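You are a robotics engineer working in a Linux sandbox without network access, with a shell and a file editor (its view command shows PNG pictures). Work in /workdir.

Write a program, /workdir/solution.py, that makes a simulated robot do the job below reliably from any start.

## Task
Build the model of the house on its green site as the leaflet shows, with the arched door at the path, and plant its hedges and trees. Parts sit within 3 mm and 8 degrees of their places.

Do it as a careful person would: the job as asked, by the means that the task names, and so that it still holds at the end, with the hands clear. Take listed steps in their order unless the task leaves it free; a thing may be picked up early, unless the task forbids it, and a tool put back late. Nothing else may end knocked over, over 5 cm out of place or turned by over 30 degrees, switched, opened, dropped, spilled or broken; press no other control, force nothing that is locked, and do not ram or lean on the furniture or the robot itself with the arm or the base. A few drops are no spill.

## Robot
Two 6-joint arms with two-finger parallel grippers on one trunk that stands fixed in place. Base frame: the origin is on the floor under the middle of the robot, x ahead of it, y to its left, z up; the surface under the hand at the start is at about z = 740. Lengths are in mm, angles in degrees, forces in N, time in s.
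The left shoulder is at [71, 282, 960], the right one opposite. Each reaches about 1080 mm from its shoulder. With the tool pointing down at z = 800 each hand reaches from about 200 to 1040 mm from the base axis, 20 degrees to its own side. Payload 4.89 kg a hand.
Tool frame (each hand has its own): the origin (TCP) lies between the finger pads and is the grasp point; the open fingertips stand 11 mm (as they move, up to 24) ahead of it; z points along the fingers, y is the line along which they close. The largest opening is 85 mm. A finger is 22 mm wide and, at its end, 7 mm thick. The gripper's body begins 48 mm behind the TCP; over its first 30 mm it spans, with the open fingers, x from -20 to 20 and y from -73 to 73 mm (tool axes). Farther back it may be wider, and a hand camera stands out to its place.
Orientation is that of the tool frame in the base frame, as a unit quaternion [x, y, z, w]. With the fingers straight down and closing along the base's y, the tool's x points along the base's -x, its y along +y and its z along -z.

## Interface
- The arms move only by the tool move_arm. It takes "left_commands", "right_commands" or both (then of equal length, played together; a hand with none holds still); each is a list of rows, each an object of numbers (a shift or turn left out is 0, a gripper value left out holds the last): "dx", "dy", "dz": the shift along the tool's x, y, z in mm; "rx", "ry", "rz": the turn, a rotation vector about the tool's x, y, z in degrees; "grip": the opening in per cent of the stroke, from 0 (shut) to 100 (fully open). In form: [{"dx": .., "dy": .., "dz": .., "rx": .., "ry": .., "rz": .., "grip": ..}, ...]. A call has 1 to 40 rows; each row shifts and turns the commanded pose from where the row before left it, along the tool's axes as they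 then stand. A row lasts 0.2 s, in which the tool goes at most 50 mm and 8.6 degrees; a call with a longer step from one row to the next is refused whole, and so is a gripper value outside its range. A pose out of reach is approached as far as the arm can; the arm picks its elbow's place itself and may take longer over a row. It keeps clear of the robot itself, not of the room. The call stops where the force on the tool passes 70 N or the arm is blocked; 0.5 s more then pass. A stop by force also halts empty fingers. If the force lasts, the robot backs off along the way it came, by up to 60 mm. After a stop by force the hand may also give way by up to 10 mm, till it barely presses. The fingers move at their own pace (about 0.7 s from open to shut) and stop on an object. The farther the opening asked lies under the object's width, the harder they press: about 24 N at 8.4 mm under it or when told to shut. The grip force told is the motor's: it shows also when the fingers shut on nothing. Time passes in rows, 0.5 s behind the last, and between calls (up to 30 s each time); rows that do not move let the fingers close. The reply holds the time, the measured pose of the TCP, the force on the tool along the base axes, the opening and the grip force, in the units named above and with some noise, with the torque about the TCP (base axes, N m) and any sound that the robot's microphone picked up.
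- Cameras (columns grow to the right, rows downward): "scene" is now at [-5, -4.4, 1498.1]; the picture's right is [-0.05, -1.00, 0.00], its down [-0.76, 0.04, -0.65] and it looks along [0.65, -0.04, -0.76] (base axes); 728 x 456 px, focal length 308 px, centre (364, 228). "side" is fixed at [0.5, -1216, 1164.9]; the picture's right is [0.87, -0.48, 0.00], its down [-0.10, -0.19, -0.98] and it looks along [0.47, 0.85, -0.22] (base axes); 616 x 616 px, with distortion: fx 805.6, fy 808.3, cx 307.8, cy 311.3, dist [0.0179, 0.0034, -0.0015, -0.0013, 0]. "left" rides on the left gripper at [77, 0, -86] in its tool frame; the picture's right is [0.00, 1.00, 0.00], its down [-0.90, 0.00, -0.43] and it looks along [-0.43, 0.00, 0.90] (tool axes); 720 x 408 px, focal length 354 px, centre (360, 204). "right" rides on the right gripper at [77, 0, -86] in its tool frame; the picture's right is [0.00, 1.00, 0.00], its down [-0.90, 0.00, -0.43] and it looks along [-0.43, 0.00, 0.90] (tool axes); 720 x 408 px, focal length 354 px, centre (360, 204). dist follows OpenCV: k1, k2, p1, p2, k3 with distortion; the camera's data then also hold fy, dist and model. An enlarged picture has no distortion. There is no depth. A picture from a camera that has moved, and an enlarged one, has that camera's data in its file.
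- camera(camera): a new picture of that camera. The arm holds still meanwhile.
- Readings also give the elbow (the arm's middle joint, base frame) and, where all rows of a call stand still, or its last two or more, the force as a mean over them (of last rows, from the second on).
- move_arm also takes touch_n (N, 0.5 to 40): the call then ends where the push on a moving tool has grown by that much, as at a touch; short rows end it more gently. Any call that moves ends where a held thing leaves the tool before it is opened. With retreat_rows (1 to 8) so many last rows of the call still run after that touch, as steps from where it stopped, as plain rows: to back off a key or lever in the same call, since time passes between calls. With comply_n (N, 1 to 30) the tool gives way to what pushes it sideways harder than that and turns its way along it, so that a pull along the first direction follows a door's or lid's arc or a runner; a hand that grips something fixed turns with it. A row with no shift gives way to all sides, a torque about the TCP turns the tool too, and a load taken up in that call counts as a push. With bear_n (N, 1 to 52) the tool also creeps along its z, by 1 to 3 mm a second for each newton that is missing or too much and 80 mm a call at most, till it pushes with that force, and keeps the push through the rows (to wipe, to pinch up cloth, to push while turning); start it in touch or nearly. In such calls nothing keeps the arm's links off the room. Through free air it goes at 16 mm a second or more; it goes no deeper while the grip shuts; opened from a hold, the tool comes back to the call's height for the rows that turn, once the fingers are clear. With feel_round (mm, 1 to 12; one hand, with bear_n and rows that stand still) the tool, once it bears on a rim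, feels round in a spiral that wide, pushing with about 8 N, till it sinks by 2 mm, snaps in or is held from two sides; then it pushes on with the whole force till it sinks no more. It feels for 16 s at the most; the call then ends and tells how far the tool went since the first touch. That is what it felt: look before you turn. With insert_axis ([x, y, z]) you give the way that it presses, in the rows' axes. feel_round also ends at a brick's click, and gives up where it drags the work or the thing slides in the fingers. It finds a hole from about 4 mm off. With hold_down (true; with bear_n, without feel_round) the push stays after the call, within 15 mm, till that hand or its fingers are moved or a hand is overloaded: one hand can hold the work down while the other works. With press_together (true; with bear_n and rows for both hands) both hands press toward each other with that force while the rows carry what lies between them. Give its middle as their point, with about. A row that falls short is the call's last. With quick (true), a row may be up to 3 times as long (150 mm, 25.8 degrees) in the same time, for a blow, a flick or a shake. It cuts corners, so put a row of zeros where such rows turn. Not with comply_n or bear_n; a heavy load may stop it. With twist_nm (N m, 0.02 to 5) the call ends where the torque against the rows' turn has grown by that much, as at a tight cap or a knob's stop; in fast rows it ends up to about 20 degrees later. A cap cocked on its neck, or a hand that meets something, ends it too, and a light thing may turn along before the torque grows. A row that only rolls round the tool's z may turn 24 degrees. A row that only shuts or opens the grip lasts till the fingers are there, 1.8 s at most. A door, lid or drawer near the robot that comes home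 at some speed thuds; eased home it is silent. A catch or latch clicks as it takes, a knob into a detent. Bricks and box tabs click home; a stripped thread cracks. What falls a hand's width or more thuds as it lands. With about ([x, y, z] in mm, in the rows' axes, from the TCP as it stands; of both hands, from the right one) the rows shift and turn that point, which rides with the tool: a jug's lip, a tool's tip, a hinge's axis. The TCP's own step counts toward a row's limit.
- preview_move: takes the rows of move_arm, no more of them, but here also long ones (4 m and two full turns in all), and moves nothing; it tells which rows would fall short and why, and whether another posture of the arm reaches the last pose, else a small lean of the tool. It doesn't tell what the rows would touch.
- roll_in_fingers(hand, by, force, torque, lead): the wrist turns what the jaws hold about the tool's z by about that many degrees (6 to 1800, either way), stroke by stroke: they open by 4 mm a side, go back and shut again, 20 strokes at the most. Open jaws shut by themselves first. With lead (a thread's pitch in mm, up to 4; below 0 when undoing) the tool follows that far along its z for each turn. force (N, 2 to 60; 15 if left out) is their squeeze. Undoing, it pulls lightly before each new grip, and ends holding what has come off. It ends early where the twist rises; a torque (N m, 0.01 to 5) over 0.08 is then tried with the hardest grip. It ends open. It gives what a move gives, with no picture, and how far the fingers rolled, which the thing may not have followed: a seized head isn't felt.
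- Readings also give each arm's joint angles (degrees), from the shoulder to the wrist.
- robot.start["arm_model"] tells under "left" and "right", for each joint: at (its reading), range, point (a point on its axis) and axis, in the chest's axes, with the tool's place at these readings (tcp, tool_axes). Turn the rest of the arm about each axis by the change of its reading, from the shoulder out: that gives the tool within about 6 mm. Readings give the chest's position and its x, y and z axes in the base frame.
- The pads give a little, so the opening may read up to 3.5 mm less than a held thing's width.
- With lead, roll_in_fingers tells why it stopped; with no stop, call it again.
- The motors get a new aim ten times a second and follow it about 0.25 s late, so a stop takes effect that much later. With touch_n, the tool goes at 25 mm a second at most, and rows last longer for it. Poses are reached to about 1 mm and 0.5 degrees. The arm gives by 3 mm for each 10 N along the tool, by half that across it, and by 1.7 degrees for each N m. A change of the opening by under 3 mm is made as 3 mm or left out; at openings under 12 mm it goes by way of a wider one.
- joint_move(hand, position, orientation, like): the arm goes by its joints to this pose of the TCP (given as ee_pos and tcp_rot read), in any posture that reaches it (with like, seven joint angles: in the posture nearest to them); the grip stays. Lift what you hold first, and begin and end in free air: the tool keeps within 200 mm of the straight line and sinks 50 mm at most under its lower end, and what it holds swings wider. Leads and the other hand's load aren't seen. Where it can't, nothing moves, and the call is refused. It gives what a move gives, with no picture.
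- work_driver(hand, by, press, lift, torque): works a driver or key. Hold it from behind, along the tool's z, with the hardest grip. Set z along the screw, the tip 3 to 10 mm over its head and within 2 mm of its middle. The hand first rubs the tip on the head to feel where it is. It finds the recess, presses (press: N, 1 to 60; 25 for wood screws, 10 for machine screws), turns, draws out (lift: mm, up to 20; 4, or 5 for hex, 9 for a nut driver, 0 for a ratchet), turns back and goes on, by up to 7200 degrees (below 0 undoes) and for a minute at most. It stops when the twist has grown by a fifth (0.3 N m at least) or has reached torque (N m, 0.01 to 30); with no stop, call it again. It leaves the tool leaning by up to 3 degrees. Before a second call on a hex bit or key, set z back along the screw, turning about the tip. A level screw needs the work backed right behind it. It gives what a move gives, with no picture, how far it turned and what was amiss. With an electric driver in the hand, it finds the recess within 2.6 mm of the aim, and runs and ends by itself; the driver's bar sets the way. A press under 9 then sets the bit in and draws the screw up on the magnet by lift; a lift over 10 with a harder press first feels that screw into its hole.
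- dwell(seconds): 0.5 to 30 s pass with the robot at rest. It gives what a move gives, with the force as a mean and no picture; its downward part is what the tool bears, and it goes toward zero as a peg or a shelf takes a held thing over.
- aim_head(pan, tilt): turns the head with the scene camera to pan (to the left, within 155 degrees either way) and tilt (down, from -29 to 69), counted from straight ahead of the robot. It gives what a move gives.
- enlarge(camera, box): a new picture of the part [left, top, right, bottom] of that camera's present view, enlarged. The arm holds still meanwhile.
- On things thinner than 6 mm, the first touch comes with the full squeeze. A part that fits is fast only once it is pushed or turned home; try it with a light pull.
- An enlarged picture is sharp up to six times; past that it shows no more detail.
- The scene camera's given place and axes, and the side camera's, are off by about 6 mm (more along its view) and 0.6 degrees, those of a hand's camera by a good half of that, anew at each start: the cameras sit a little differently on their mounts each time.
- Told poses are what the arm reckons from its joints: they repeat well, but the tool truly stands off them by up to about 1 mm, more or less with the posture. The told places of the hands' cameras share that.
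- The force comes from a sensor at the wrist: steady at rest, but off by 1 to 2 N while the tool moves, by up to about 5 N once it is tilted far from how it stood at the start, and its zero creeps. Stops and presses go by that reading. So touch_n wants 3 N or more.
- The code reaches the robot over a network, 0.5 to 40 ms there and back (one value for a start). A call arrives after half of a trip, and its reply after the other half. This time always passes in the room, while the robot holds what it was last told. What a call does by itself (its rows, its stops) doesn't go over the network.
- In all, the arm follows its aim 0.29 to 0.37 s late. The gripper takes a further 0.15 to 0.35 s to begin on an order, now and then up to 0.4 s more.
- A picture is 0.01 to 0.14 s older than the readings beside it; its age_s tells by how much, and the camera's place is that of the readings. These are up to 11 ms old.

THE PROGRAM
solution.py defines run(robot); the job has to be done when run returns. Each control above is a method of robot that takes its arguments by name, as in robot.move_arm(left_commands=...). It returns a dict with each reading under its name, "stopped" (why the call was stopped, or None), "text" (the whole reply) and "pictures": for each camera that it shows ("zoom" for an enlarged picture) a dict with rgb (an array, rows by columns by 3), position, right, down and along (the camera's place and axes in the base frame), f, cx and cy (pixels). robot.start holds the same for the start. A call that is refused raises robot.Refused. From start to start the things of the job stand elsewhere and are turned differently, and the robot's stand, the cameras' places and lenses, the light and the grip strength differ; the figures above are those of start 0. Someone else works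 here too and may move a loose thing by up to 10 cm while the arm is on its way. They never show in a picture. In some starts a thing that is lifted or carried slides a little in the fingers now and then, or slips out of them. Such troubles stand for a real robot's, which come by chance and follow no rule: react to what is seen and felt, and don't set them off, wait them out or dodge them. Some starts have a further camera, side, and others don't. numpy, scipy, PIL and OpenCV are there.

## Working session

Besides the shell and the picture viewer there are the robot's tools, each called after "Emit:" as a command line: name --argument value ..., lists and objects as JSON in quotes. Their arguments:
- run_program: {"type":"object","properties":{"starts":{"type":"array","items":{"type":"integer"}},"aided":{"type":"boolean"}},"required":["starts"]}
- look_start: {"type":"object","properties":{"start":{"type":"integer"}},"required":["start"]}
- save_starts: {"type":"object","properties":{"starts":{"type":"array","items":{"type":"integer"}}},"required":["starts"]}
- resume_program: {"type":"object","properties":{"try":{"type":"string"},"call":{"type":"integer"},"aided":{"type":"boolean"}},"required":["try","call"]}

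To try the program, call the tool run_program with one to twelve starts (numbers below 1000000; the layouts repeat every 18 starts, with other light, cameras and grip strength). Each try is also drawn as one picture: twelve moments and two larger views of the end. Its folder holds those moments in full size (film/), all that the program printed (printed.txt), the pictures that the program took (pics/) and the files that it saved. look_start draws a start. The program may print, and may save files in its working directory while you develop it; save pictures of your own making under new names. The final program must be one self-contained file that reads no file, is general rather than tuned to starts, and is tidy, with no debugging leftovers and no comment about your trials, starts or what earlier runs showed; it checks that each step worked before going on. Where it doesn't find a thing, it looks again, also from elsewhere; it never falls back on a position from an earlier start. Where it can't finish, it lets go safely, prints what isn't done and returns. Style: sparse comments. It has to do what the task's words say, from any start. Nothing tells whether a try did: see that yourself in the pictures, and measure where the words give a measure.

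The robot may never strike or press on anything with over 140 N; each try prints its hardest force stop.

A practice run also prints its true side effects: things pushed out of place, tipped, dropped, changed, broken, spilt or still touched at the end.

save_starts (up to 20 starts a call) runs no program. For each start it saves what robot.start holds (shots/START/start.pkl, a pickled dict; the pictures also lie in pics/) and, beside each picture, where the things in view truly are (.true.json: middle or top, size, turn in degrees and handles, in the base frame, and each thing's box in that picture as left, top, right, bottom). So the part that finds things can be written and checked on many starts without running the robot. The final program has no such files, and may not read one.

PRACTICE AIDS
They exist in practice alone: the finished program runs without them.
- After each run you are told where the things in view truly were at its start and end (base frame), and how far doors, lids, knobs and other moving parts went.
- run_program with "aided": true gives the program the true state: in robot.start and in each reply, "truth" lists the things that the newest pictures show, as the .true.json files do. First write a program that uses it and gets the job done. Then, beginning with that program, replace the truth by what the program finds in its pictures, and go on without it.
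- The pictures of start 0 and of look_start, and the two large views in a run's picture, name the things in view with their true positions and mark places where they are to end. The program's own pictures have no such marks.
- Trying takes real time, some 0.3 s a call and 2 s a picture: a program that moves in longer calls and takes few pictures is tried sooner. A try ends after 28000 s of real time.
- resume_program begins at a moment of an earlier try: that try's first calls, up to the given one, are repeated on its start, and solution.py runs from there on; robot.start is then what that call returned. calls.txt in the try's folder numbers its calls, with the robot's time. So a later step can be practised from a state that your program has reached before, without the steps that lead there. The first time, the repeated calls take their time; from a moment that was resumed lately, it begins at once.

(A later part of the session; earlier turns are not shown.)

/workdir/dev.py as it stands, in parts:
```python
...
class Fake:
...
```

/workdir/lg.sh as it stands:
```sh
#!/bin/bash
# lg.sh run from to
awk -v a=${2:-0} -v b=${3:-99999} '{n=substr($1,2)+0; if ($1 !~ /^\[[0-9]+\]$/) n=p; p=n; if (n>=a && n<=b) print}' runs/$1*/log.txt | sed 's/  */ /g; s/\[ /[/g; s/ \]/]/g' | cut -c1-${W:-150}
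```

Emit:
run_program --starts '[1,4]' --aided true

```text
start 1: the program ran to its end; ended at 248 s after 133 calls; force stops 0; side effects: none; picture: runs/016_start1/film.png
truly, at the start (base frame, mm): arched wall middle [763.0, 192.0, 788.0], turned -90.0 degrees; stone wall middle [720.0, 192.0, 788.0], turned -90.0 degrees; long slatted wall middle [677.0, 192.0, 782.0], turned -90.0 degrees; long slatted wall middle [634.0, 192.0, 782.0], turned -90.0 degrees; short white wall middle [763.0, 334.0, 788.0], turned -90.0 degrees; tall glazed wall middle [720.0, 334.0, 788.0], turned -90.0 degrees; short slatted wall middle [677.0, 334.0, 782.0], turned -90.0 degrees; low glazed wall middle [634.0, 334.0, 782.0], turned -90.0 degrees; partition middle [591.0, 334.0, 784.0], turned -90.0 degrees; staircase middle [456.0, 336.0, 779.0], turned -136.0 degrees; porch column middle [515.0, 356.0, 790.0], turned -90.0 degrees; porch column middle [515.0, 304.0, 790.0], turned -90.0 degrees; canopy floor middle [703.0, -322.0, 777.0], turned -90.0 degrees; flat roof middle [530.0, -322.0, 768.0], turned -90.0 degrees; chimney middle [565.0, 235.0, 774.0], turned -90.0 degrees; hedge middle [481.0, -30.0, 764.0], turned 6.0 degrees
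truly, at the end (base frame, mm): arched wall middle [758.0, 192.0, 796.0], turned -89.0 degrees; stone wall middle [751.0, -50.0, 799.0], turned -90.0 degrees; long slatted wall middle [677.0, 192.0, 782.0], turned -90.0 degrees; long slatted wall middle [634.0, 192.0, 782.0], turned -90.0 degrees; short white wall middle [763.0, 334.0, 788.0], turned -90.0 degrees; tall glazed wall middle [720.0, 334.0, 788.0], turned -90.0 degrees; short slatted wall middle [677.0, 334.0, 782.0], turned -90.0 degrees; low glazed wall middle [634.0, 334.0, 782.0], turned -90.0 degrees; partition middle [700.0, -68.0, 795.0], turned 0.0 degrees; staircase middle [700.0, -12.0, 795.0], turned -90.0 degrees; porch column middle [515.0, 356.0, 790.0], turned -90.0 degrees; porch column middle [515.0, 304.0, 790.0], turned -90.0 degrees; canopy floor middle [703.0, -322.0, 777.0], turned -90.0 degrees; flat roof middle [530.0, -322.0, 768.0], turned -90.0 degrees; chimney middle [565.0, 235.0, 774.0], turned -90.0 degrees; hedge middle [481.0, -30.0, 764.0], turned 6.0 degrees
arched wall: stopped on the way
Stopped: stopped on the way
203s real, cpu 90, 133 calls, placed 3

start 4: the program ran to its end; ended at 547 s after 338 calls; force stops 0; side effects: none; picture: runs/016_start4/film.png
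truly, at the start (base frame, mm): arched wall middle [863.0, 292.0, 788.0], turned -90.0 degrees; stone wall middle [820.0, 292.0, 788.0], turned -90.0 degrees; long slatted wall middle [777.0, 292.0, 782.0], turned -90.0 degrees; long slatted wall middle [734.0, 292.0, 782.0], turned -90.0 degrees; short white wall middle [863.0, 434.0, 788.0], turned -90.0 degrees; tall glazed wall middle [820.0, 434.0, 788.0], turned -90.0 degrees; short slatted wall middle [777.0, 434.0, 782.0], turned -90.0 degrees; low glazed wall middle [734.0, 434.0, 782.0], turned -90.0 degrees; partition middle [691.0, 434.0, 784.0], turned -90.0 degrees; staircase middle [568.0, 176.0, 779.0], turned -107.0 degrees; porch column middle [615.0, 456.0, 790.0], turned -90.0 degrees; porch column middle [615.0, 404.0, 790.0], turned -90.0 degrees; canopy floor middle [796.0, -241.0, 777.0], turned 12.0 degrees; flat roof middle [630.0, -222.0, 768.0], turned -90.0 degrees; chimney middle [660.0, 402.0, 774.0], turned 128.0 degrees; hedge middle [575.0, 108.0, 764.0], turned -7.0 degrees
truly, at the end (base frame, mm): arched wall middle [748.0, 50.0, 799.0], turned -90.0 degrees; stone wall middle [851.0, 50.0, 799.0], turned -90.0 degrees; long slatted wall middle [850.0, 50.0, 862.0], turned 90.0 degrees; long slatted wall middle [703.0, 268.0, 762.0], turned -80.0 degrees; short white wall middle [800.0, 116.0, 799.0], turned 180.0 degrees; tall glazed wall middle [800.0, -18.0, 799.0], turned -180.0 degrees; short slatted wall middle [777.0, 434.0, 782.0], turned -90.0 degrees; low glazed wall middle [734.0, 434.0, 782.0], turned -90.0 degrees; partition middle [800.0, 31.0, 795.0], turned 0.0 degrees; staircase middle [800.0, 87.0, 795.0], turned -90.0 degrees; porch column middle [716.0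, 110.0, 797.0], turned -89.0 degrees; porch column middle [716.0, -10.0, 797.0], turned -89.0 degrees; canopy floor middle [782.0, 49.0, 853.0], turned -90.0 degrees; flat roof middle [630.0, -222.0, 768.0], turned -90.0 degrees; chimney middle [660.0, 402.0, 774.0], turned 128.0 degrees; hedge middle [575.0, 108.0, 764.0], turned -7.0 degrees
long slatted wall: stopped on the way
Stopped: stopped on the way
443s real, cpu 145, 338 calls, placed 10
```

```bash
cd /workdir; ./lg.sh 016_start1 128; ./lg.sh 016_start4 | grep -E "CAL|DONE|TROUBLE|in hand"; ./lg.sh 016_start4 300; python3 -c "
from dev import *
for r in ('016_start1','016_start4'):
    f=Fake('runs/'+r,0); print(f.R[-1]['stopped'], [l for l in f.R[-1]['text'].split('\n') if 'sound' in l or 'heard' in l or 'micro' in l])"
```

```text
[128] grip 16 15.9 [-0.7 -0.5 -0.7] 
[129] send l 3 miss [-0.1 0.3 -0.2] [-0.1 0.2 0.1] F [-0.2 -0.3 -0.1] T [5 -5 1] w 15.9 
[130] send l 15 6 miss [-0.1 0.1 0.4] [-0.2 -0.3 0.1] F [-0.3 0.1 0.4] T [0 -5 3] w 15.9 
[131] grip 0 5.9 [-0.9 0. 0.4] 
[132] send l 6 miss [-0.2 -0.1 0.3] [-0.2 -0.3 0.1] F [-0.6 0.3 -0.7] T [-4 -9 -1] w 5.9 
[133] send l 18 miss [101.2 216.6 55.1] [-0.2 -1.4 0.1] F [-0.5 0.3 0.] T [-3 -6 1] w 0.0 STOP the held thing left the tool; the commanded pose is now
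[133] TROUBLE stopped on the way
[24] CAL 4s [799.78, 50.89, 773.93, 0.01, -0.01, -0.04] easel [136.4 -3.8 -17.8 -0.6 -0.2 -9.1] [-1.7 -4.1 14.4 -0.3 0.2 0.1] [-0.4 0.1 -2.4 -0.2 0.2 
[50] in hand [-0. 0.9 -0.5 -0.2 0.1 -0.4]
[60] in hand [-0.1 -0. 0.1 -0.1 0. -0.1]
[65] DONE 0 [0.5 0.3]
[79] in hand [0.4 1.4 -2. 0.1 -1.3 0.1]
[86] in hand [0.3 -0.4 0.3 0.3 0.2 0.2]
[91] DONE 1 [0.3 0.2]
[105] in hand [0.2 0.4 -0.6 0.6 0.1 0.1]
[115] in hand [-0.1 -0.2 0.4 -0.1 0.2 -0.]
[120] DONE 2 [0.3 0.3]
[134] in hand [-0.1 0.2 -1. 0.3 -0. 0.]
[144] in hand [0.3 -0.2 0.2 0. -0.1 -0.]
[149] DONE 3 [0.2 0.3]
[163] in hand [-0.2 1.3 -1.3 -0.1 0.1 -0.1]
[177] in hand [0.7 -0.3 0.2 -0.2 -0.8 -0.2]
[182] DONE 4 [0.8 1.2]
[196] in hand [0.5 1.3 -0.4 -0.2 -0.5 0.]
[210] in hand [0. -0.2 0.5 0.1 0.1 0.]
[215] DONE 5 [0.5 0.2]
[229] in hand [0.5 1.7 0.1 1.8 -0.3 1.]
[236] in hand [-0. -0.2 0.1 -0.1 0.1 0.]
[241] DONE 6 [0.2 0.2]
[255] in hand [0.7 1.3 -0.5 0.7 -0. 0.4]
[265] in hand [0.2 0.3 0. 0.3 0.6 0.3]
[270] DONE 7 [0.4 0.3]
[285] in hand [1.9 1.1 -0.4 -0.1 0.3 -0.2]
[292] in hand [0.1 -0. 0.2 0.1 -0. 0.1]
[297] DONE 8 [1.1 0.]
[312] in hand [-2.4 0.3 -1.3 1. 0. 0.2]
[322] in hand [-0.1 0.1 0.3 -0.5 0.1 -0.1]
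[327] DONE 9 [1.4 0.2]
[338] TROUBLE stopped on the way
[300] send l 10 miss [-0.7 -0.4 -0.5] [-0.2 0.1 0.1] F [-0.2 -0.4 0.1] T [5 -4 3] w 85.2 
[303] inspect 1s [-22.9 241.9 -19.4 -0.1 0. -90.1] [0.1 0.8 -0.4 0.]
[303] plan 0s left 7.7 [0. 0. 27.] pick -0.3 t0 o16 place 0.5 t0
[304] grip 16 15.6 [-0.3 -0.5 -0.2] 
[305] send l 3 miss [-0.8 -0.2 -0.3] [0.1 0.1 0.] F [-0.1 -0.3 -0.4] T [1 -2 3] w 15.6 
[306] send l 15 6 miss [-0. 0.3 -0.7] [0.1 0.1 0.] F [0.2 -0.5 0.2] T [5 3 3] w 15.6 
[307] grip 0 6.0 [0.6 -0.3 0.1] 
[308] send l 6 miss [0.2 0.4 -0.3] [0.1 0.1 0.] F [-0.2 -0.3 -1.1] T [4 -2 1] w 6.0 
[309] send l 37 miss [-0.4 -0.3 -1.] [0.1 0.3 -0.5] F [0.4 -0.2 -0.6] T [2 5 3] w 6.0 
[312] measure 0.98/0.85 3 [51.8 2.4 84.4 -0.6 -0.6 89.4] [0.8 0.2 52.8 0. 0. 0.1] [0.2 1.2 0.3 0.]
[312] in hand [-2.4 0.3 -1.3 1. 0. 0.2]
[313] send l 9 14 miss [0.1 -0. -0.2] [0.3 -0.2 0.1] F [0.3 -0.5 -0.3] T [8 6 2] w 6.0 
[314] send l 3 14 miss [-0. 0.2 0.7] [0.1 -0.2 0.] F [0. -0.8 1.6] T [3 -1 3] w 6.0 
[315] send l 2 14 miss [0.4 0.1 -0.2] [0.3 -0.2 0.1] F [0.3 -0.5 -0.2] T [9 8 2] w 6.0 
[316] send l 10 14 miss [0.1 0.3 -0.1] [-0. 0. 0.1] F [-0.2 -0.6 -0.9] T [7 -3 2] w 6.0 
[317] send l 3 14 miss [-0.2 0.7 -0.4] [-0. 0. 0.1] F [0. 0. -0.7] T [4 0 1] w 6.0 
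[318] send l 4 14 miss [0.7 -0.2 -0.1] [0.1 -0.1 -0.] F [-0.5 -0.4 -0.3] T [2 -9 3] w 6.0 
[319] send l 3 8 miss [0.6 -0.1 2.4] [0. -0.1 0.] F [0.1 -0.1 4.1] T [-7 1 1] w 6.0 
[322] measure 0.97/0.83 3 [51.3 -0.1 60.9 0.2 0.3 90.1] [-0.1 -0.6 52.8 0. 0. 0.2] [0.2 0.8 -0.2 1.]
[322] in hand [-0.1 0.1 0.3 -0.5 0.1 -0.1]
[323] grip 14 14.0 [-0.1 -0.5 -0.1] 
[324] send l 8 miss [-0.7 0.1 -0.2] [0.1 -0.2 0.] F [0.3 0. -0.6] T [0 4 0] w 14.0 
[327] measure 0.96/0.82 3 [50.5 -0.1 60.8 -0.2 0.1 90.1] [-0.5 -0.5 52.8 0. -0. 0.2] [0.2 0.8 -0.3 0.]
[327] DONE 9 [1.4 0.2]
[327] STEP 10 long slatted wall
[327] plan 2s left 12.4 [0. 0. 27.] pick -0.3 t1 o16 place 5.5 t0
[328] grip 85 85.2 [0.2 -0.2 -0.7] 
[329] send l 9 miss [-0.4 0.1 -0.1] [-0.2 -0.1 0.3] F [0.4 -0.9 -0.3] T [13 3 1] w 85.2 
[332] inspect 1s [-65.6 242.1 -19.4 0.1 -0.2 -90.1] [0.2 1. -0.4 0.]
[332] plan 2s left 12.4 [0. 0. 27.] pick -0.3 t0 o16 place 5.5 t0
[333] grip 16 15.6 [0.2 -0.9 -0.4] 
[334] send l 3 miss [-0.7 -0.2 0.2] [0. -0.3 -0.] F [-0.2 -0.5 -0.4] T [6 -3 3] w 15.6 
[335] send l 16 6 miss [-0.4 0.1 -0.7] [0. -0.3 -0.] F [0.1 -0.5 -0.1] T [5 2 2] w 15.6 
[336] grip 0 6.0 [0.2 -0.4 0.4] 
[337] send l 6 miss [-0. 0. -0.9] [-0. 0.3 -0.] F [0.4 -0.8 -1.1] T [9 4 2] w 6.0 
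[338] send l 17 miss [-8.2 126.6 15.4] [0.2 0.1 -0.2] F [0. 0. -0.2] T [-3 1 3] w 0.0 STOP the held thing left the tool; the commanded pose is now the
[338] TROUBLE stopped on the way
stopped in row 5 (left hand): the held thing left the tool; the commanded pose is now the measured one []
stopped in row 9 (left hand): the held thing left the tool; the commanded pose is now the measured one ['heard: thud']
```

View /workdir/runs/016_start4/film.png

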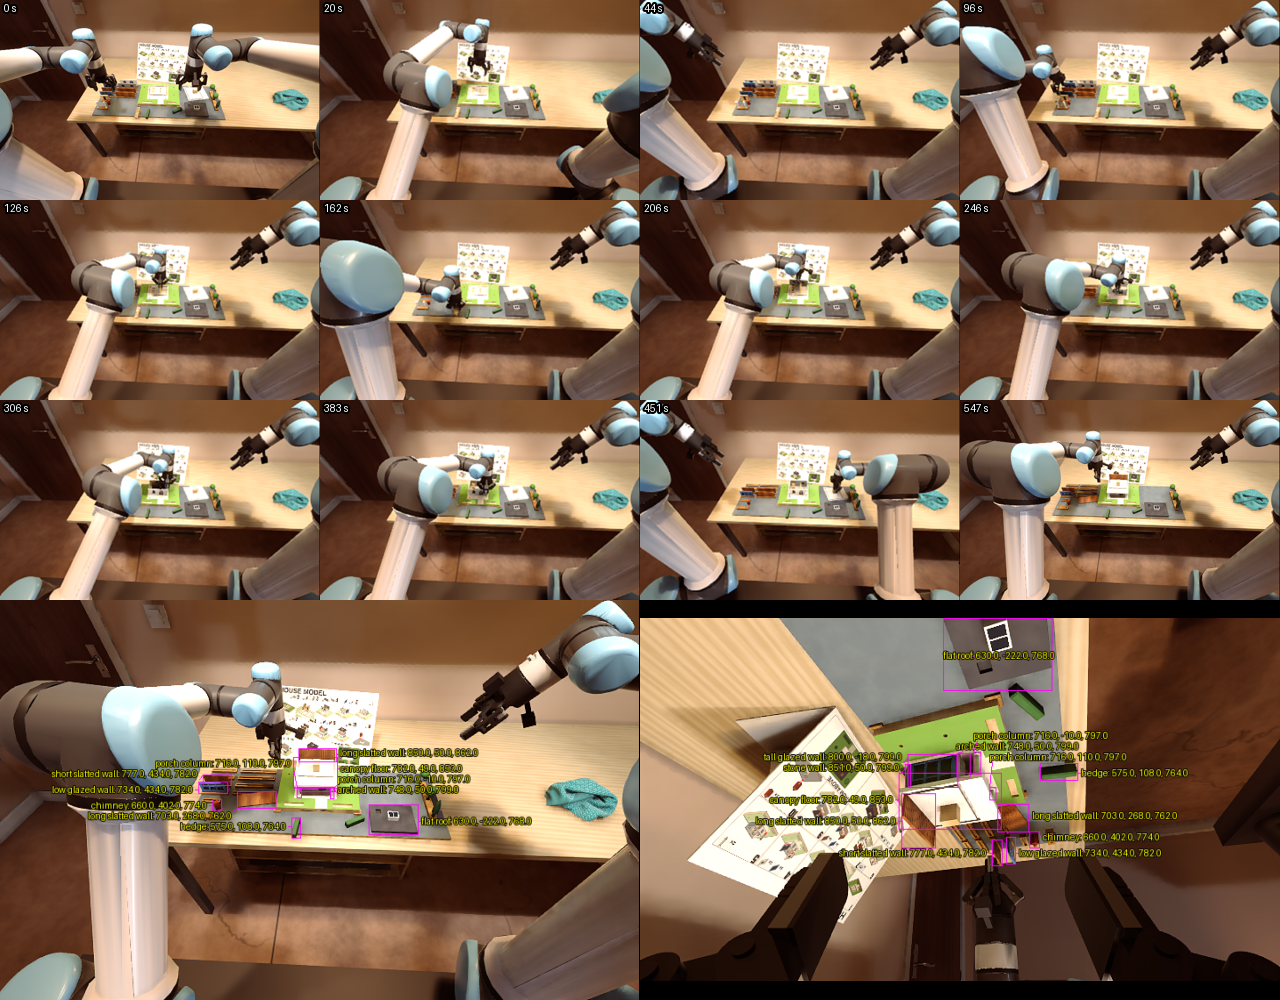

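```bash
cd /workdir; ls; wc -l src/*.py; cat build.sh; cat src/a_core.py
```

```text
__pycache__
build.sh
cal7.pkl
cal7b.pkl
colours.pkl
dev.py
dimfit.py
ed.py
ev.py
exp_base.py
explore_base.py
fit2.py
fit3.py
fit3h.py
fit_site.py
lg.sh
lib.py
m1.py
m2.py
m3.py
m4.py
pics
runs
shots
snap.py
solution.py
src
start0
t.py
tools.py
v
x_collect.py
x_debug.py
  535 src/a_core.py
  155 src/b_models.py
   80 src/b_parts.py
  195 src/c_find.py
  172 src/d_arms.py
   97 src/e_plan.py
  240 src/f_bench.py
  208 src/g_build.py
 1682 total
#!/bin/bash
# build.sh: debug build; build.sh final: the plain program
cd /workdir; cat src/[a-z]_*.py snap.py > lib.py
if [ "$1" = final ]; then cat src/[a-z]_*.py > solution.py; else cat lib.py x_debug.py > solution.py; fi
python3 -m py_compile solution.py
"""Builds the house model: finds each part by fitting its 3D shape to pictures, then sets it in by sight and touch."""
import copy
import itertools
from collections import Counter, namedtuple
from functools import cached_property, lru_cache

import cv2
import numpy as np
from scipy.spatial import ConvexHull, cKDTree
from scipy.spatial.transform import Rotation

X, Y, Z = np.eye(3)


# ---------------------------------------------------------------- poses

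def unit(v):
    v = np.asarray(v, float)
    return v / np.maximum(np.linalg.norm(v, axis=-1, keepdims=True), 1e-12)


def shift(*v):
    T = np.eye(4)
    T[:3, 3] = v[0] if len(v) == 1 else v
    return T


def turn(axis, degrees):
    T = np.eye(4)
    T[:3, :3] = cv2.Rodrigues(unit(axis) * np.radians(degrees))[0]
    return T


def inv(T):
    out = np.eye(4)
    out[:3, :3] = T[:3, :3].T
    out[:3, 3] = -T[:3, :3].T @ T[:3, 3]
    return out


def apply(T, points):
    return np.asarray(points, float) @ T[:3, :3].T + T[:3, 3]


def twist(T):
    """Shift in mm and rotation vector in degrees."""
    return np.r_[T[:3, 3], Rotation.from_matrix(T[:3, :3]).as_rotvec(degrees=True)]


def untwist(v):
    T = shift(v[:3])
    T[:3, :3] = cv2.Rodrigues(np.radians(v[3:]))[0]
    return T


def adjoint(T):
    """Takes a twist in T's own frame to the frame that T is given in."""
    R = T[:3, :3]
    return np.block([[R, np.cross(np.eye(3), np.radians(T[:3, 3])) @ R], [0 * R, R]])


def gap(A, B):
    v = twist(inv(A) @ B)
    return np.linalg.norm(v[:3]), np.linalg.norm(v[3:])


def angle(a, b):
    return np.degrees(np.arccos(np.clip(unit(a) @ unit(b), -1, 1)))


def align(a, b):
    """The smallest rotation that takes direction a to b."""
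    axis = np.cross(a, b)
    return turn(axis if np.linalg.norm(axis) > 1e-9 else np.cross(a, [0.3, 0.5, 0.8]), angle(a, b))


def heading(v):
    return np.degrees(np.arctan2(v[1], v[0]))


def placed(T, point):
    out = T.copy()
    out[:3, 3] = point
    return out


class Frame:
    """A pose that a fit may adjust, given relative to its parent; a fit draws it toward its anchor."""

    def __init__(self, T=None, parent=None):
        self.T = np.eye(4) if T is None else T.copy()
        self.parent = parent
        self.anchor = None

    @property
    def world(self):
        return self.T if self.parent is None else self.parent.world @ self.T

    def chain(self):
        return [self] + (self.parent.chain() if self.parent else [])


# ---------------------------------------------------------------- shapes

def hull_planes(points):
    return np.unique(ConvexHull(points).equations.round(5), axis=0)


def corners(x, y, z):
    return np.array(list(itertools.product(x, y, z)), float)


def span(middle, size):
    return middle - size / 2, middle + size / 2


class Shape:
    """Convex solids that hide things, edge points to fit, and coloured surface points."""

    def __init__(self, colour=None):
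        self.colour = colour
        self.solids = []
        self.edges = np.zeros((0, 14))  # point, direction, two face normals, sharp, number
        self.skin = np.zeros((0, 6))  # point, normal
        self.paint = np.zeros(0, 'U8')

    def solid(self, points):
        points = np.asarray(points, float)
        middle = (points.min(0) + points.max(0)) / 2
        self.solids.append((hull_planes(points), middle, np.linalg.norm(points - middle, axis=1).max(), points))
        return self

    def edge(self, a, b, n1, n2=None, sharp=True, trim=1.0, joined=False):
        a, b = np.asarray(a, float), np.asarray(b, float)
        length = np.linalg.norm(b - a)
        trim = min(trim, length / 3)
        count = max(1, int(round(length - 2 * trim)))
        at = (trim + (np.arange(count) + 0.5) * (length - 2 * trim) / count) / length
        number = self.edges[-1, 13] + (not joined) if len(self.edges) else 0
        rest = np.r_[unit(b - a), unit(n1), unit(n1 if n2 is None else n2), sharp, number]
        self.edges = np.vstack([self.edges, np.c_[a + at[:, None] * (b - a), np.tile(rest, (count, 1))]])
        return self

    def outline(self, points, normal, closed=True):
        points = list(points)
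        for a, b in zip(points, points[1:] + points[:1] * closed):
            self.edge(a, b, normal)
        return self

    def rect(self, x, y, z):
        return self.outline([(x[0], y[0], z), (x[1], y[0], z), (x[1], y[1], z), (x[0], y[1], z)], Z)

    def ring(self, x, y, z, r, first=(0, 1), second=(0, 1), sharp=True):
        """A circle about z between two faces, each given by the outward and upward parts of its normal."""
        for k in range(24):
            a, b, m = (np.array([np.cos(t), np.sin(t), 0]) for t in (np.array([0, 1, 0.5]) + k) * np.pi / 12)
            normals = [m * out + Z * up for out, up in (first, second)]
            self.edge((x, y, z) + a * r * 1.005, (x, y, z) + b * r * 1.005, *normals, sharp, 0, k > 0)
        return self

    def dots(self, points, normals, colour):
        points = np.reshape(points, (-1, 3))
        if colour:
            self.skin = np.vstack([self.skin, np.c_[points, np.broadcast_to(normals, points.shape)]])
            self.paint = np.r_[self.paint, [colour] * len(points)]
        return self

    def patch(self, x, y, z, normal, colour):
        def spread(lo, hi):
            count = int(np.clip((hi - lo) // 6, 1, 7))
            return lo + (np.arange(count) + 0.5) * (hi - lo) / count
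        return self.dots(corners(spread(*x), spread(*y), spread(*z)), normal, colour)

    def box(self, x, y, z, colour=None, foot=True):
        limits = np.array([x, y, z], float)
        self.solid(corners(x, y, z))
        for k in range(3):
            i, j = (k + 1) % 3, (k + 2) % 3
            for si, sj in itertools.product((0, 1), repeat=2):
                a = limits[:, 0].copy()
                a[i], a[j] = limits[i, si], limits[j, sj]
                b = a.copy()
                b[k] = limits[k, 1]
                if foot or b[2] > limits[2, 0]:
                    self.edge(a, b, np.eye(3)[i] * (2 * si - 1), np.eye(3)[j] * (2 * sj - 1))
            for side in (0, 1):
                face = limits.copy()
                face[k] = limits[k, side]
                self.patch(*face, np.eye(3)[k] * (2 * side - 1), colour)
        return self

    def lathe(self, profile, colour=None, rims=(True, True)):
        """A convex body of revolution about z from (z, radius) pairs."""
        t = np.arange(36) * np.pi / 18
        out = np.c_[np.cos(t), np.sin(t), 0 * t]
        self.solid([d * r + Z * z for z, r in profile for d in out[::3]])
        for (z0, r0), (z1, r1) in zip(profile, profile[1:]):
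            normals = unit((out + np.roll(out, 1, 0)) / 2 * (z1 - z0) + Z * (r0 - r1))
            for k, d in enumerate(out):
                self.edge(d * r0 + Z * z0, d * r1 + Z * z1, normals[k], normals[(k + 1) % 36], False, 0.6, k > 0)
            count = max(1, int((z1 - z0) // 8))
            for f in (np.arange(count) + 0.5) / count:
                self.dots(out[::4] * (r0 + f * (r1 - r0)) + Z * (z0 + f * (z1 - z0)), normals[::4], colour)
        for (z0, r0), (z1, r1), (z2, r2) in zip(profile, profile[1:], profile[2:]):
            self.ring(0, 0, z1, r1, (z1 - z0, r0 - r1), (z2 - z1, r1 - r2), False)
        for wanted, (z, r), up in zip(rims, (profile[0], profile[-1]), (-1, 1)):
            if wanted:
                self.ring(0, 0, z, r, (0, up), (1, 0)).dots((0, 0, z), up * Z, colour)
        return self

    @cached_property
    def hull(self):
        return np.vstack([solid[3] for solid in self.solids])

    @cached_property
    def middle(self):
        return (self.hull.min(0) + self.hull.max(0)) / 2

    @cached_property
    def radius(self):
        return np.linalg.norm(self.hull - self.middle, axis=1).max()

    @cached_property
    def cloud(self):
        """Points along the edges of the solids, and their middles."""
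        out = []
        for _, _, radius, points in self.solids:
            for i, j in {tuple(sorted(p)) for face in ConvexHull(points).simplices for p in itertools.combinations(face, 2)}:
                count = int(np.linalg.norm(points[i] - points[j]) / max(4, radius / 12)) + 2
                out.append(np.linspace(points[i], points[j], count))
            out.append([points.mean(0)])
        out = np.vstack(out)
        return out[np.unique((out / 2).round(), axis=0, return_index=True)[1]]

    def distance(self, points, limit):
        """The least distance of the points from the solids, negative inside; limit at the most."""
        for planes, middle, radius, _ in self.solids:
            to = points - middle
            near = points[np.einsum('ij,ij->i', to, to) < (radius + max(limit, 0)) ** 2]
            if len(near):
                limit = min(limit, (near @ planes[:, :3].T + planes[:, 3]).max(1).min())
        return limit


class Body(Frame):
    def __init__(self, shape, T=None, parent=None):
        super().__init__(T, parent)
        self.shape = shape

    @property
    def middle(self):
        return apply(self.world, self.shape.middle)


def clearance(shape, T, bodies, limit=10.0):
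    """The least gap between a shape at T and the bodies; limit at the most."""
    for body in bodies:
        other, to_other = body.shape, inv(body.world) @ T
        if np.linalg.norm(apply(to_other, shape.middle) - other.middle) < shape.radius + other.radius + limit:
            limit = other.distance(apply(to_other, shape.cloud), limit)
            limit = shape.distance(apply(inv(to_other), other.cloud), limit)
    return limit


def hidden(points, eye, bodies, skip=0.7):
    """Which of the points are hidden from the eye by the bodies."""
    out = np.zeros(len(points), bool)
    ways = eye - points
    far = np.linalg.norm(ways, axis=1)
    ways = ways / far[:, None]
    for body in bodies:
        W = body.world
        p, d = apply(inv(W), points), ways @ W[:3, :3]
        for planes, middle, radius, _ in body.shape.solids:
            to = middle - p
            along = (to * d).sum(1)
            near = np.flatnonzero(((to * to).sum(1) - along ** 2 < radius ** 2) & (along > -radius) & ~out)
            if len(near):
                height = p[near] @ planes[:, :3].T + planes[:, 3] + 0.15
                rate = d[near] @ planes[:, :3].T
                t = -height / np.where(np.abs(rate) < 1e-9, 1e-9, rate)
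                enter = np.maximum(np.where(rate <= -1e-9, t, -np.inf).max(1), skip)
                leave = np.minimum(np.where(rate > -1e-9, t, np.inf).min(1), far[near])
                out[near[leave > enter]] = True
    return out


# ---------------------------------------------------------------- pictures

# Log red and log blue over green against white, their spreads, and the range of log brightness.
PAINTS = {
    'lawn': (-0.26, -0.76, 0.14, 0.22, -0.9, 0.4), 'white': (0.04, 0.0, 0.13, 0.13, -0.75, 0.6),
    'stone': (0.14, -0.03, 0.15, 0.11, -1.6, 0.0), 'rust': (0.8, -0.73, 0.25, 0.28, -2.1, 0.2),
    'blue': (-0.28, 0.38, 0.2, 0.18, -1.9, 0.2), 'tan': (0.22, -0.37, 0.13, 0.16, -1.3, 0.4),
    'brick': (1.1, -0.3, 0.3, 0.25, -2.1, 0.2), 'leaf': (-0.22, -0.66, 0.22, 0.27, -3.0, -0.35),
    'slate': (0.15, 0.08, 0.11, 0.11, -2.3, -0.6), 'bark': (0.75, -0.27, 0.3, 0.3, -3.3, -1.0),
    'crown': (-0.44, -0.88, 0.2, 0.27, -2.4, -0.2), 'dark': (0.15, 0.0, 0.6, 0.6, -4.5, -1.2),
}


class Mount(Frame):
    """How a camera truly sits, and what white looks like to it."""

    def __init__(self, T=None):
        super().__init__(T)
        self.anchor = np.eye(4)
        self.white = np.array([0.06, -0.13])


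class View:
    """One picture; its camera is the told pose, then a slack of its own, then the mount's correction."""

    def __init__(self, picture, mount, covers=(), play=(0.3, 0.03)):
        told = shift(picture['position'])
        told[:3, :3] = Rotation.from_matrix(np.c_[picture['right'], picture['down'], picture['along']]).as_matrix()
        self.slack = Frame(told)
        self.slack.anchor = told
        self.play = np.repeat(play, 3)
        self.mount = mount
        self.f, self.centre = float(picture['f']), np.array([picture['cx'], picture['cy']], float)
        self.rgb = np.ascontiguousarray(np.asarray(picture['rgb'])[:, :, :3])
        self.covers = list(covers)
        self.cache = {}

    @property
    def size(self):
        return np.array(self.rgb.shape[1::-1])

    @property
    def world(self):
        return self.slack.T @ self.mount.T

    @property
    def eye(self):
        return self.world[:3, 3]

    def project(self, points):
        q = apply(inv(self.world), points)
        return self.centre + self.f * q[..., :2] / np.maximum(q[..., 2:], 1.0)

    def inside(self, uv, margin=2):
        return ((uv > margin) & (uv < self.size - margin)).all(-1)

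    def rays(self, uv):
        q = (np.asarray(uv, float) - self.centre) / self.f
        return np.concatenate([q, np.ones_like(q[..., :1])], -1) @ self.world[:3, :3].T

    def ground(self, uv, z):
        rays = self.rays(uv)
        return self.eye + rays * (z - self.eye[2]) / np.minimum(rays[..., 2:], -1e-6)

    def cached(self, key, make):
        if key not in self.cache:
            self.cache[key] = make()
        return self.cache[key]

    @property
    def smooth(self):
        return self.cached('smooth', lambda: cv2.GaussianBlur(self.rgb.astype(np.float32), (0, 0), 0.7))

    @property
    def grain(self):
        def measure():
            step = (self.smooth[:, 2:] - self.smooth[:, :-2])[::3, ::3] / 2
            return max(0.4, float(np.median(np.linalg.norm(step, axis=-1))))
        return self.cached('grain', measure)

    @property
    def tones(self):
        def measure():
            r, g, b = np.log(self.smooth + 4).transpose(2, 0, 1)
            light = np.maximum(r, np.maximum(g, b))
            return np.dstack([r - g, b - g, light - np.percentile(light[::4, ::4], 90)])
        return self.cached('tones', measure)

    def likeness(self, paint):
        """How much each pixel looks like the paint, from 0 to 1."""
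        def measure():
            *middle, sr, sb, low, high = PAINTS[paint]
            off = (self.tones[..., :2] - self.mount.white - middle) / (sr, sb)
            light = self.tones[..., 2]
            misfit = (off ** 2).sum(-1) + (np.maximum(0, np.maximum(low - light, light - high)) / 0.2) ** 2
            return (1 / (1 + (misfit / 2) ** 2)).astype(np.float32)
        return self.cached((paint, *self.mount.white), measure)

    @property
    def ridges(self):
        """For eight directions: how clear an edge facing that way lies within a pixel."""
        def measure():
            gx, gy = (cv2.Sobel(self.smooth, -1, *d, scale=1 / 8) for d in ((1, 0), (0, 1)))
            xx, yy, xy = (cv2.GaussianBlur(a.sum(-1), (0, 0), 0.7) for a in (gx * gx, gy * gy, gx * gy))
            facing = np.arctan2(2 * xy, xx - yy) / 2
            strength = np.hypot(2 * xy, xx - yy) ** 0.5
            clear = np.clip((strength - 1.3 * self.grain) / (1.5 * self.grain + 0.025 * self.smooth.max(-1)), 0, 1)
            return np.stack([cv2.dilate(clear * np.cos(facing - k * np.pi / 8) ** 8, np.ones((3, 3))) for k in range(8)]).astype(np.float32)
        return self.cached('ridges', measure)

    def scale(self, point):
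        """Pixels to the millimetre at a point."""
        return self.f / max(1.0, (point - self.eye) @ self.world[:3, 2])

    def shrunk(self, by):
        steps = int(round(2 * np.log2(max(by, 1))))

        def make():
            small, factor = copy.copy(self), 2 ** (-steps / 2)
            small.rgb = cv2.resize(self.rgb, None, fx=factor, fy=factor, interpolation=cv2.INTER_AREA)
            small.f, small.centre, small.cache = self.f * factor, self.centre * factor, {'grain': max(0.5, self.grain * 0.8)}
            return small
        return self.cached(steps, make) if steps else self

    def near(self, point, scale):
        """The picture with no more than so many pixels to the millimetre at a point."""
        return self.shrunk(self.scale(point) / scale)

    def shows(self, body):
        return self.inside(self.project(body.middle), -body.shape.radius * self.scale(body.middle) / 2)

    def skin(self, body, others=()):
        """The body's visible coloured points in the picture, and their paints."""
        W = body.world
        points, normals = apply(W, body.shape.skin[:, :3]), body.shape.skin[:, 3:] @ W[:3, :3].T
        uv = self.project(points)
        keep = np.flatnonzero(self.inside(uv) & ((normals * unit(self.eye - points)).sum(1) > 0.2))
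        keep = keep[~hidden(points[keep], self.eye, [body, *others, *self.covers], 2.5)]
        return uv[keep], body.shape.paint[keep]

    def sample(self, image, uv):
        flat = (uv.reshape(-1, 2) - 0.5).astype(np.float32)
        flat = np.pad(flat, ((0, -len(flat) % 1024), (0, 0))).reshape(-1, 1024, 2)
        got = cv2.remap(image, flat, None, cv2.INTER_LINEAR, borderMode=cv2.BORDER_REPLICATE)
        return got.reshape(-1, *image.shape[2:])[:uv.size // 2].reshape(uv.shape[:-1] + image.shape[2:])

    def outline(self, body, others=(), spacing=5.0, apart=2.5):
        """The body's visible edge points: in its own frame, in the picture, their normals there, and edge numbers."""
        W, e = body.world, body.shape.edges
        to_eye = apply(inv(W), self.eye) - e[:, :3]
        first, second = (to_eye * e[:, 6:9]).sum(1) > 0, (to_eye * e[:, 9:12]).sum(1) > 0
        e = e[np.where(e[:, 12] > 0, first | second, first ^ second)]
        uv = self.project(apply(W, e[:, :3]))
        keep = self.inside(uv, 4)
        e, uv = e[keep], uv[keep]
        along = unit(self.project(apply(W, e[:, :3] + 0.1 * e[:, 3:6])) - uv)
        cell = np.floor(uv / min(spacing, 2.5)).astype(np.int64)
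        keep = np.unique(e[:, 13].astype(np.int64) * 1000000 + cell[:, 0] * 1000 + cell[:, 1], return_index=True)[1]
        covers = [body] + [b for b in list(others) + self.covers if b is not body]
        keep = keep[~hidden(apply(W, e[keep, :3]), self.eye, covers)]
        e, uv, along = e[keep], uv[keep], along[keep]
        keep = np.ones(len(e), bool)
        if apart and len(e):
            i, j = cKDTree(uv).query_pairs(apart + 1.5, output_type='ndarray').T
            across = np.abs(along[i, 0] * (uv[j] - uv[i])[:, 1] - along[i, 1] * (uv[j] - uv[i])[:, 0])
            crowded = (e[i, 13] != e[j, 13]) & (np.abs((along[i] * along[j]).sum(1)) > 0.9) & (across > 0.6) & (across < apart)
            keep[i[crowded]] = keep[j[crowded]] = False
        e, uv, along = e[keep], uv[keep], along[keep]
        cell = np.floor(uv / spacing).astype(np.int64)
        keep = np.unique(e[:, 13].astype(np.int64) * 1000000 + cell[:, 0] * 1000 + cell[:, 1], return_index=True)[1]
        return e[keep, :3], uv[keep], along[keep] @ [[0, 1], [-1, 0]], e[keep, 13]

    def steps(self, uv, normals, reach, count=3):
        """Offsets along the normals to the strongest colour steps near each point, and their strengths."""
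        s = np.arange(-int(reach) - 2, int(reach) + 3)
        along = normals @ [[0, -1], [1, 0]]
        grid = uv[:, None, None] + s[:, None, None] * normals[:, None, None] + np.array([-1.8, -0.6, 0.6, 1.8])[:, None] * along[:, None, None]
        profile = self.sample(self.smooth, grid).mean(2)
        slope = np.linalg.norm(profile[:, 2:] - profile[:, :-2], axis=-1) / 2
        left, mid, right = slope[:, :-2], slope[:, 1:-1], slope[:, 2:]
        peak = np.where((mid >= left) & (mid > right) & (mid > 1.7 * self.grain), mid, 0)
        peak[peak < 0.15 * peak.max(1, keepdims=True)] = 0
        offset = s[2:-2] + 0.5 * (left - right) / np.minimum(left - 2 * mid + right, -1e-6)
        best = np.argsort(-peak, 1)[:, :count]
        strength = np.take_along_axis(peak, best, 1) / self.grain
        return np.where(strength > 0, np.take_along_axis(offset, best, 1), 1e3), strength


class Result:
    def __init__(self):
        self.seen = {}  # (view, body): points looked for, points found
        self.spread = {}  # frame: covariance of its twist

    def share(self, body=None, view=None):
        rows = [n for (v, b), n in self.seen.items() if body in (None, b) and view in (None, v)]
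        return sum(n[1] for n in rows) / max(1, sum(n[0] for n in rows))

    def found(self, body=None, view=None):
        return sum(n[1] for (v, b), n in self.seen.items() if body in (None, b) and view in (None, v))


def fit(pairs, free, others=(), reaches=(8, 4, 2.5), spacing=5.0):
    """Moves the free frames till the edges of each (view, body) pair lie on the picture's.

    free maps a frame to how far its twist may stray: six deviations, or a 6 x 6 information matrix.
    """
    frames = list(free)
    starts = [f.T.copy() if f.anchor is None else f.anchor for f in frames]
    stiffness = [np.diag(np.asarray(s, float) ** -2) if np.ndim(s) == 1 else s for s in free.values()]
    size = 6 * len(frames)
    H = np.eye(size)
    result = Result()
    for reach in reaches:
        marks = []
        for view, body in pairs:
            points, uv, normals, _ = view.outline(body, others, spacing)
            if len(points):
                marks.append((view, body, points, uv, normals) + view.steps(uv, normals, reach + 1))
        for round_ in range(6):
            scale = max(0.7, reach * 0.6 * 0.75 ** round_)
            H, g = np.zeros((size, size)), np.zeros(size)
            for view, body, points, uv, normals, offsets, strength in marks:
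                P, C = apply(body.world, points), view.world
                q = apply(inv(C), P)
                misses = ((view.project(P) - uv) * normals).sum(1)[:, None] - offsets
                like = np.minimum(strength / 6, 1) * (strength / np.maximum(strength[:, :1], 1e-6)) ** 0.3 / (1 + (misses / scale) ** 2) ** 2
                pick = like.argmax(1)[:, None]
                miss, weight = np.take_along_axis(misses, pick, 1)[:, 0], np.take_along_axis(like, pick, 1)[:, 0]
                pull = np.c_[normals, -(normals * q[:, :2]).sum(1) / q[:, 2]] * (view.f / q[:, 2:]) @ C[:3, :3].T
                J = np.zeros((len(P), size))
                links = [(f, f.world, 1) for f in body.chain()] + [(view.slack, view.slack.T, -1), (view.mount, C, -1)]
                for frame, W, sign in links:
                    if frame in free:
                        local = sign * pull @ W[:3, :3]
                        k = 6 * frames.index(frame)
                        J[:, k:k + 6] += np.c_[local, np.radians(np.cross(apply(inv(W), P), local))]
                H += J.T @ (J * weight[:, None])
                g += J.T @ (weight * np.clip(miss, -50, 50))
                result.seen[view, body] = len(P), int((np.abs(misses).min(1) < 1.3).sum())
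            for k, (frame, start, K) in enumerate(zip(frames, starts, stiffness)):
                H[6 * k:6 * k + 6, 6 * k:6 * k + 6] += K
                g[6 * k:6 * k + 6] += K @ twist(inv(start) @ frame.T)
            if frames:
                for frame, step in zip(frames, np.linalg.solve(H, -g).reshape(-1, 6)):
                    frame.T = frame.T @ untwist(step)
    covariance = np.linalg.inv(H) if frames else H
    result.spread = {f: covariance[6 * k:6 * k + 6, 6 * k:6 * k + 6] for k, f in enumerate(frames)}
    return result
```

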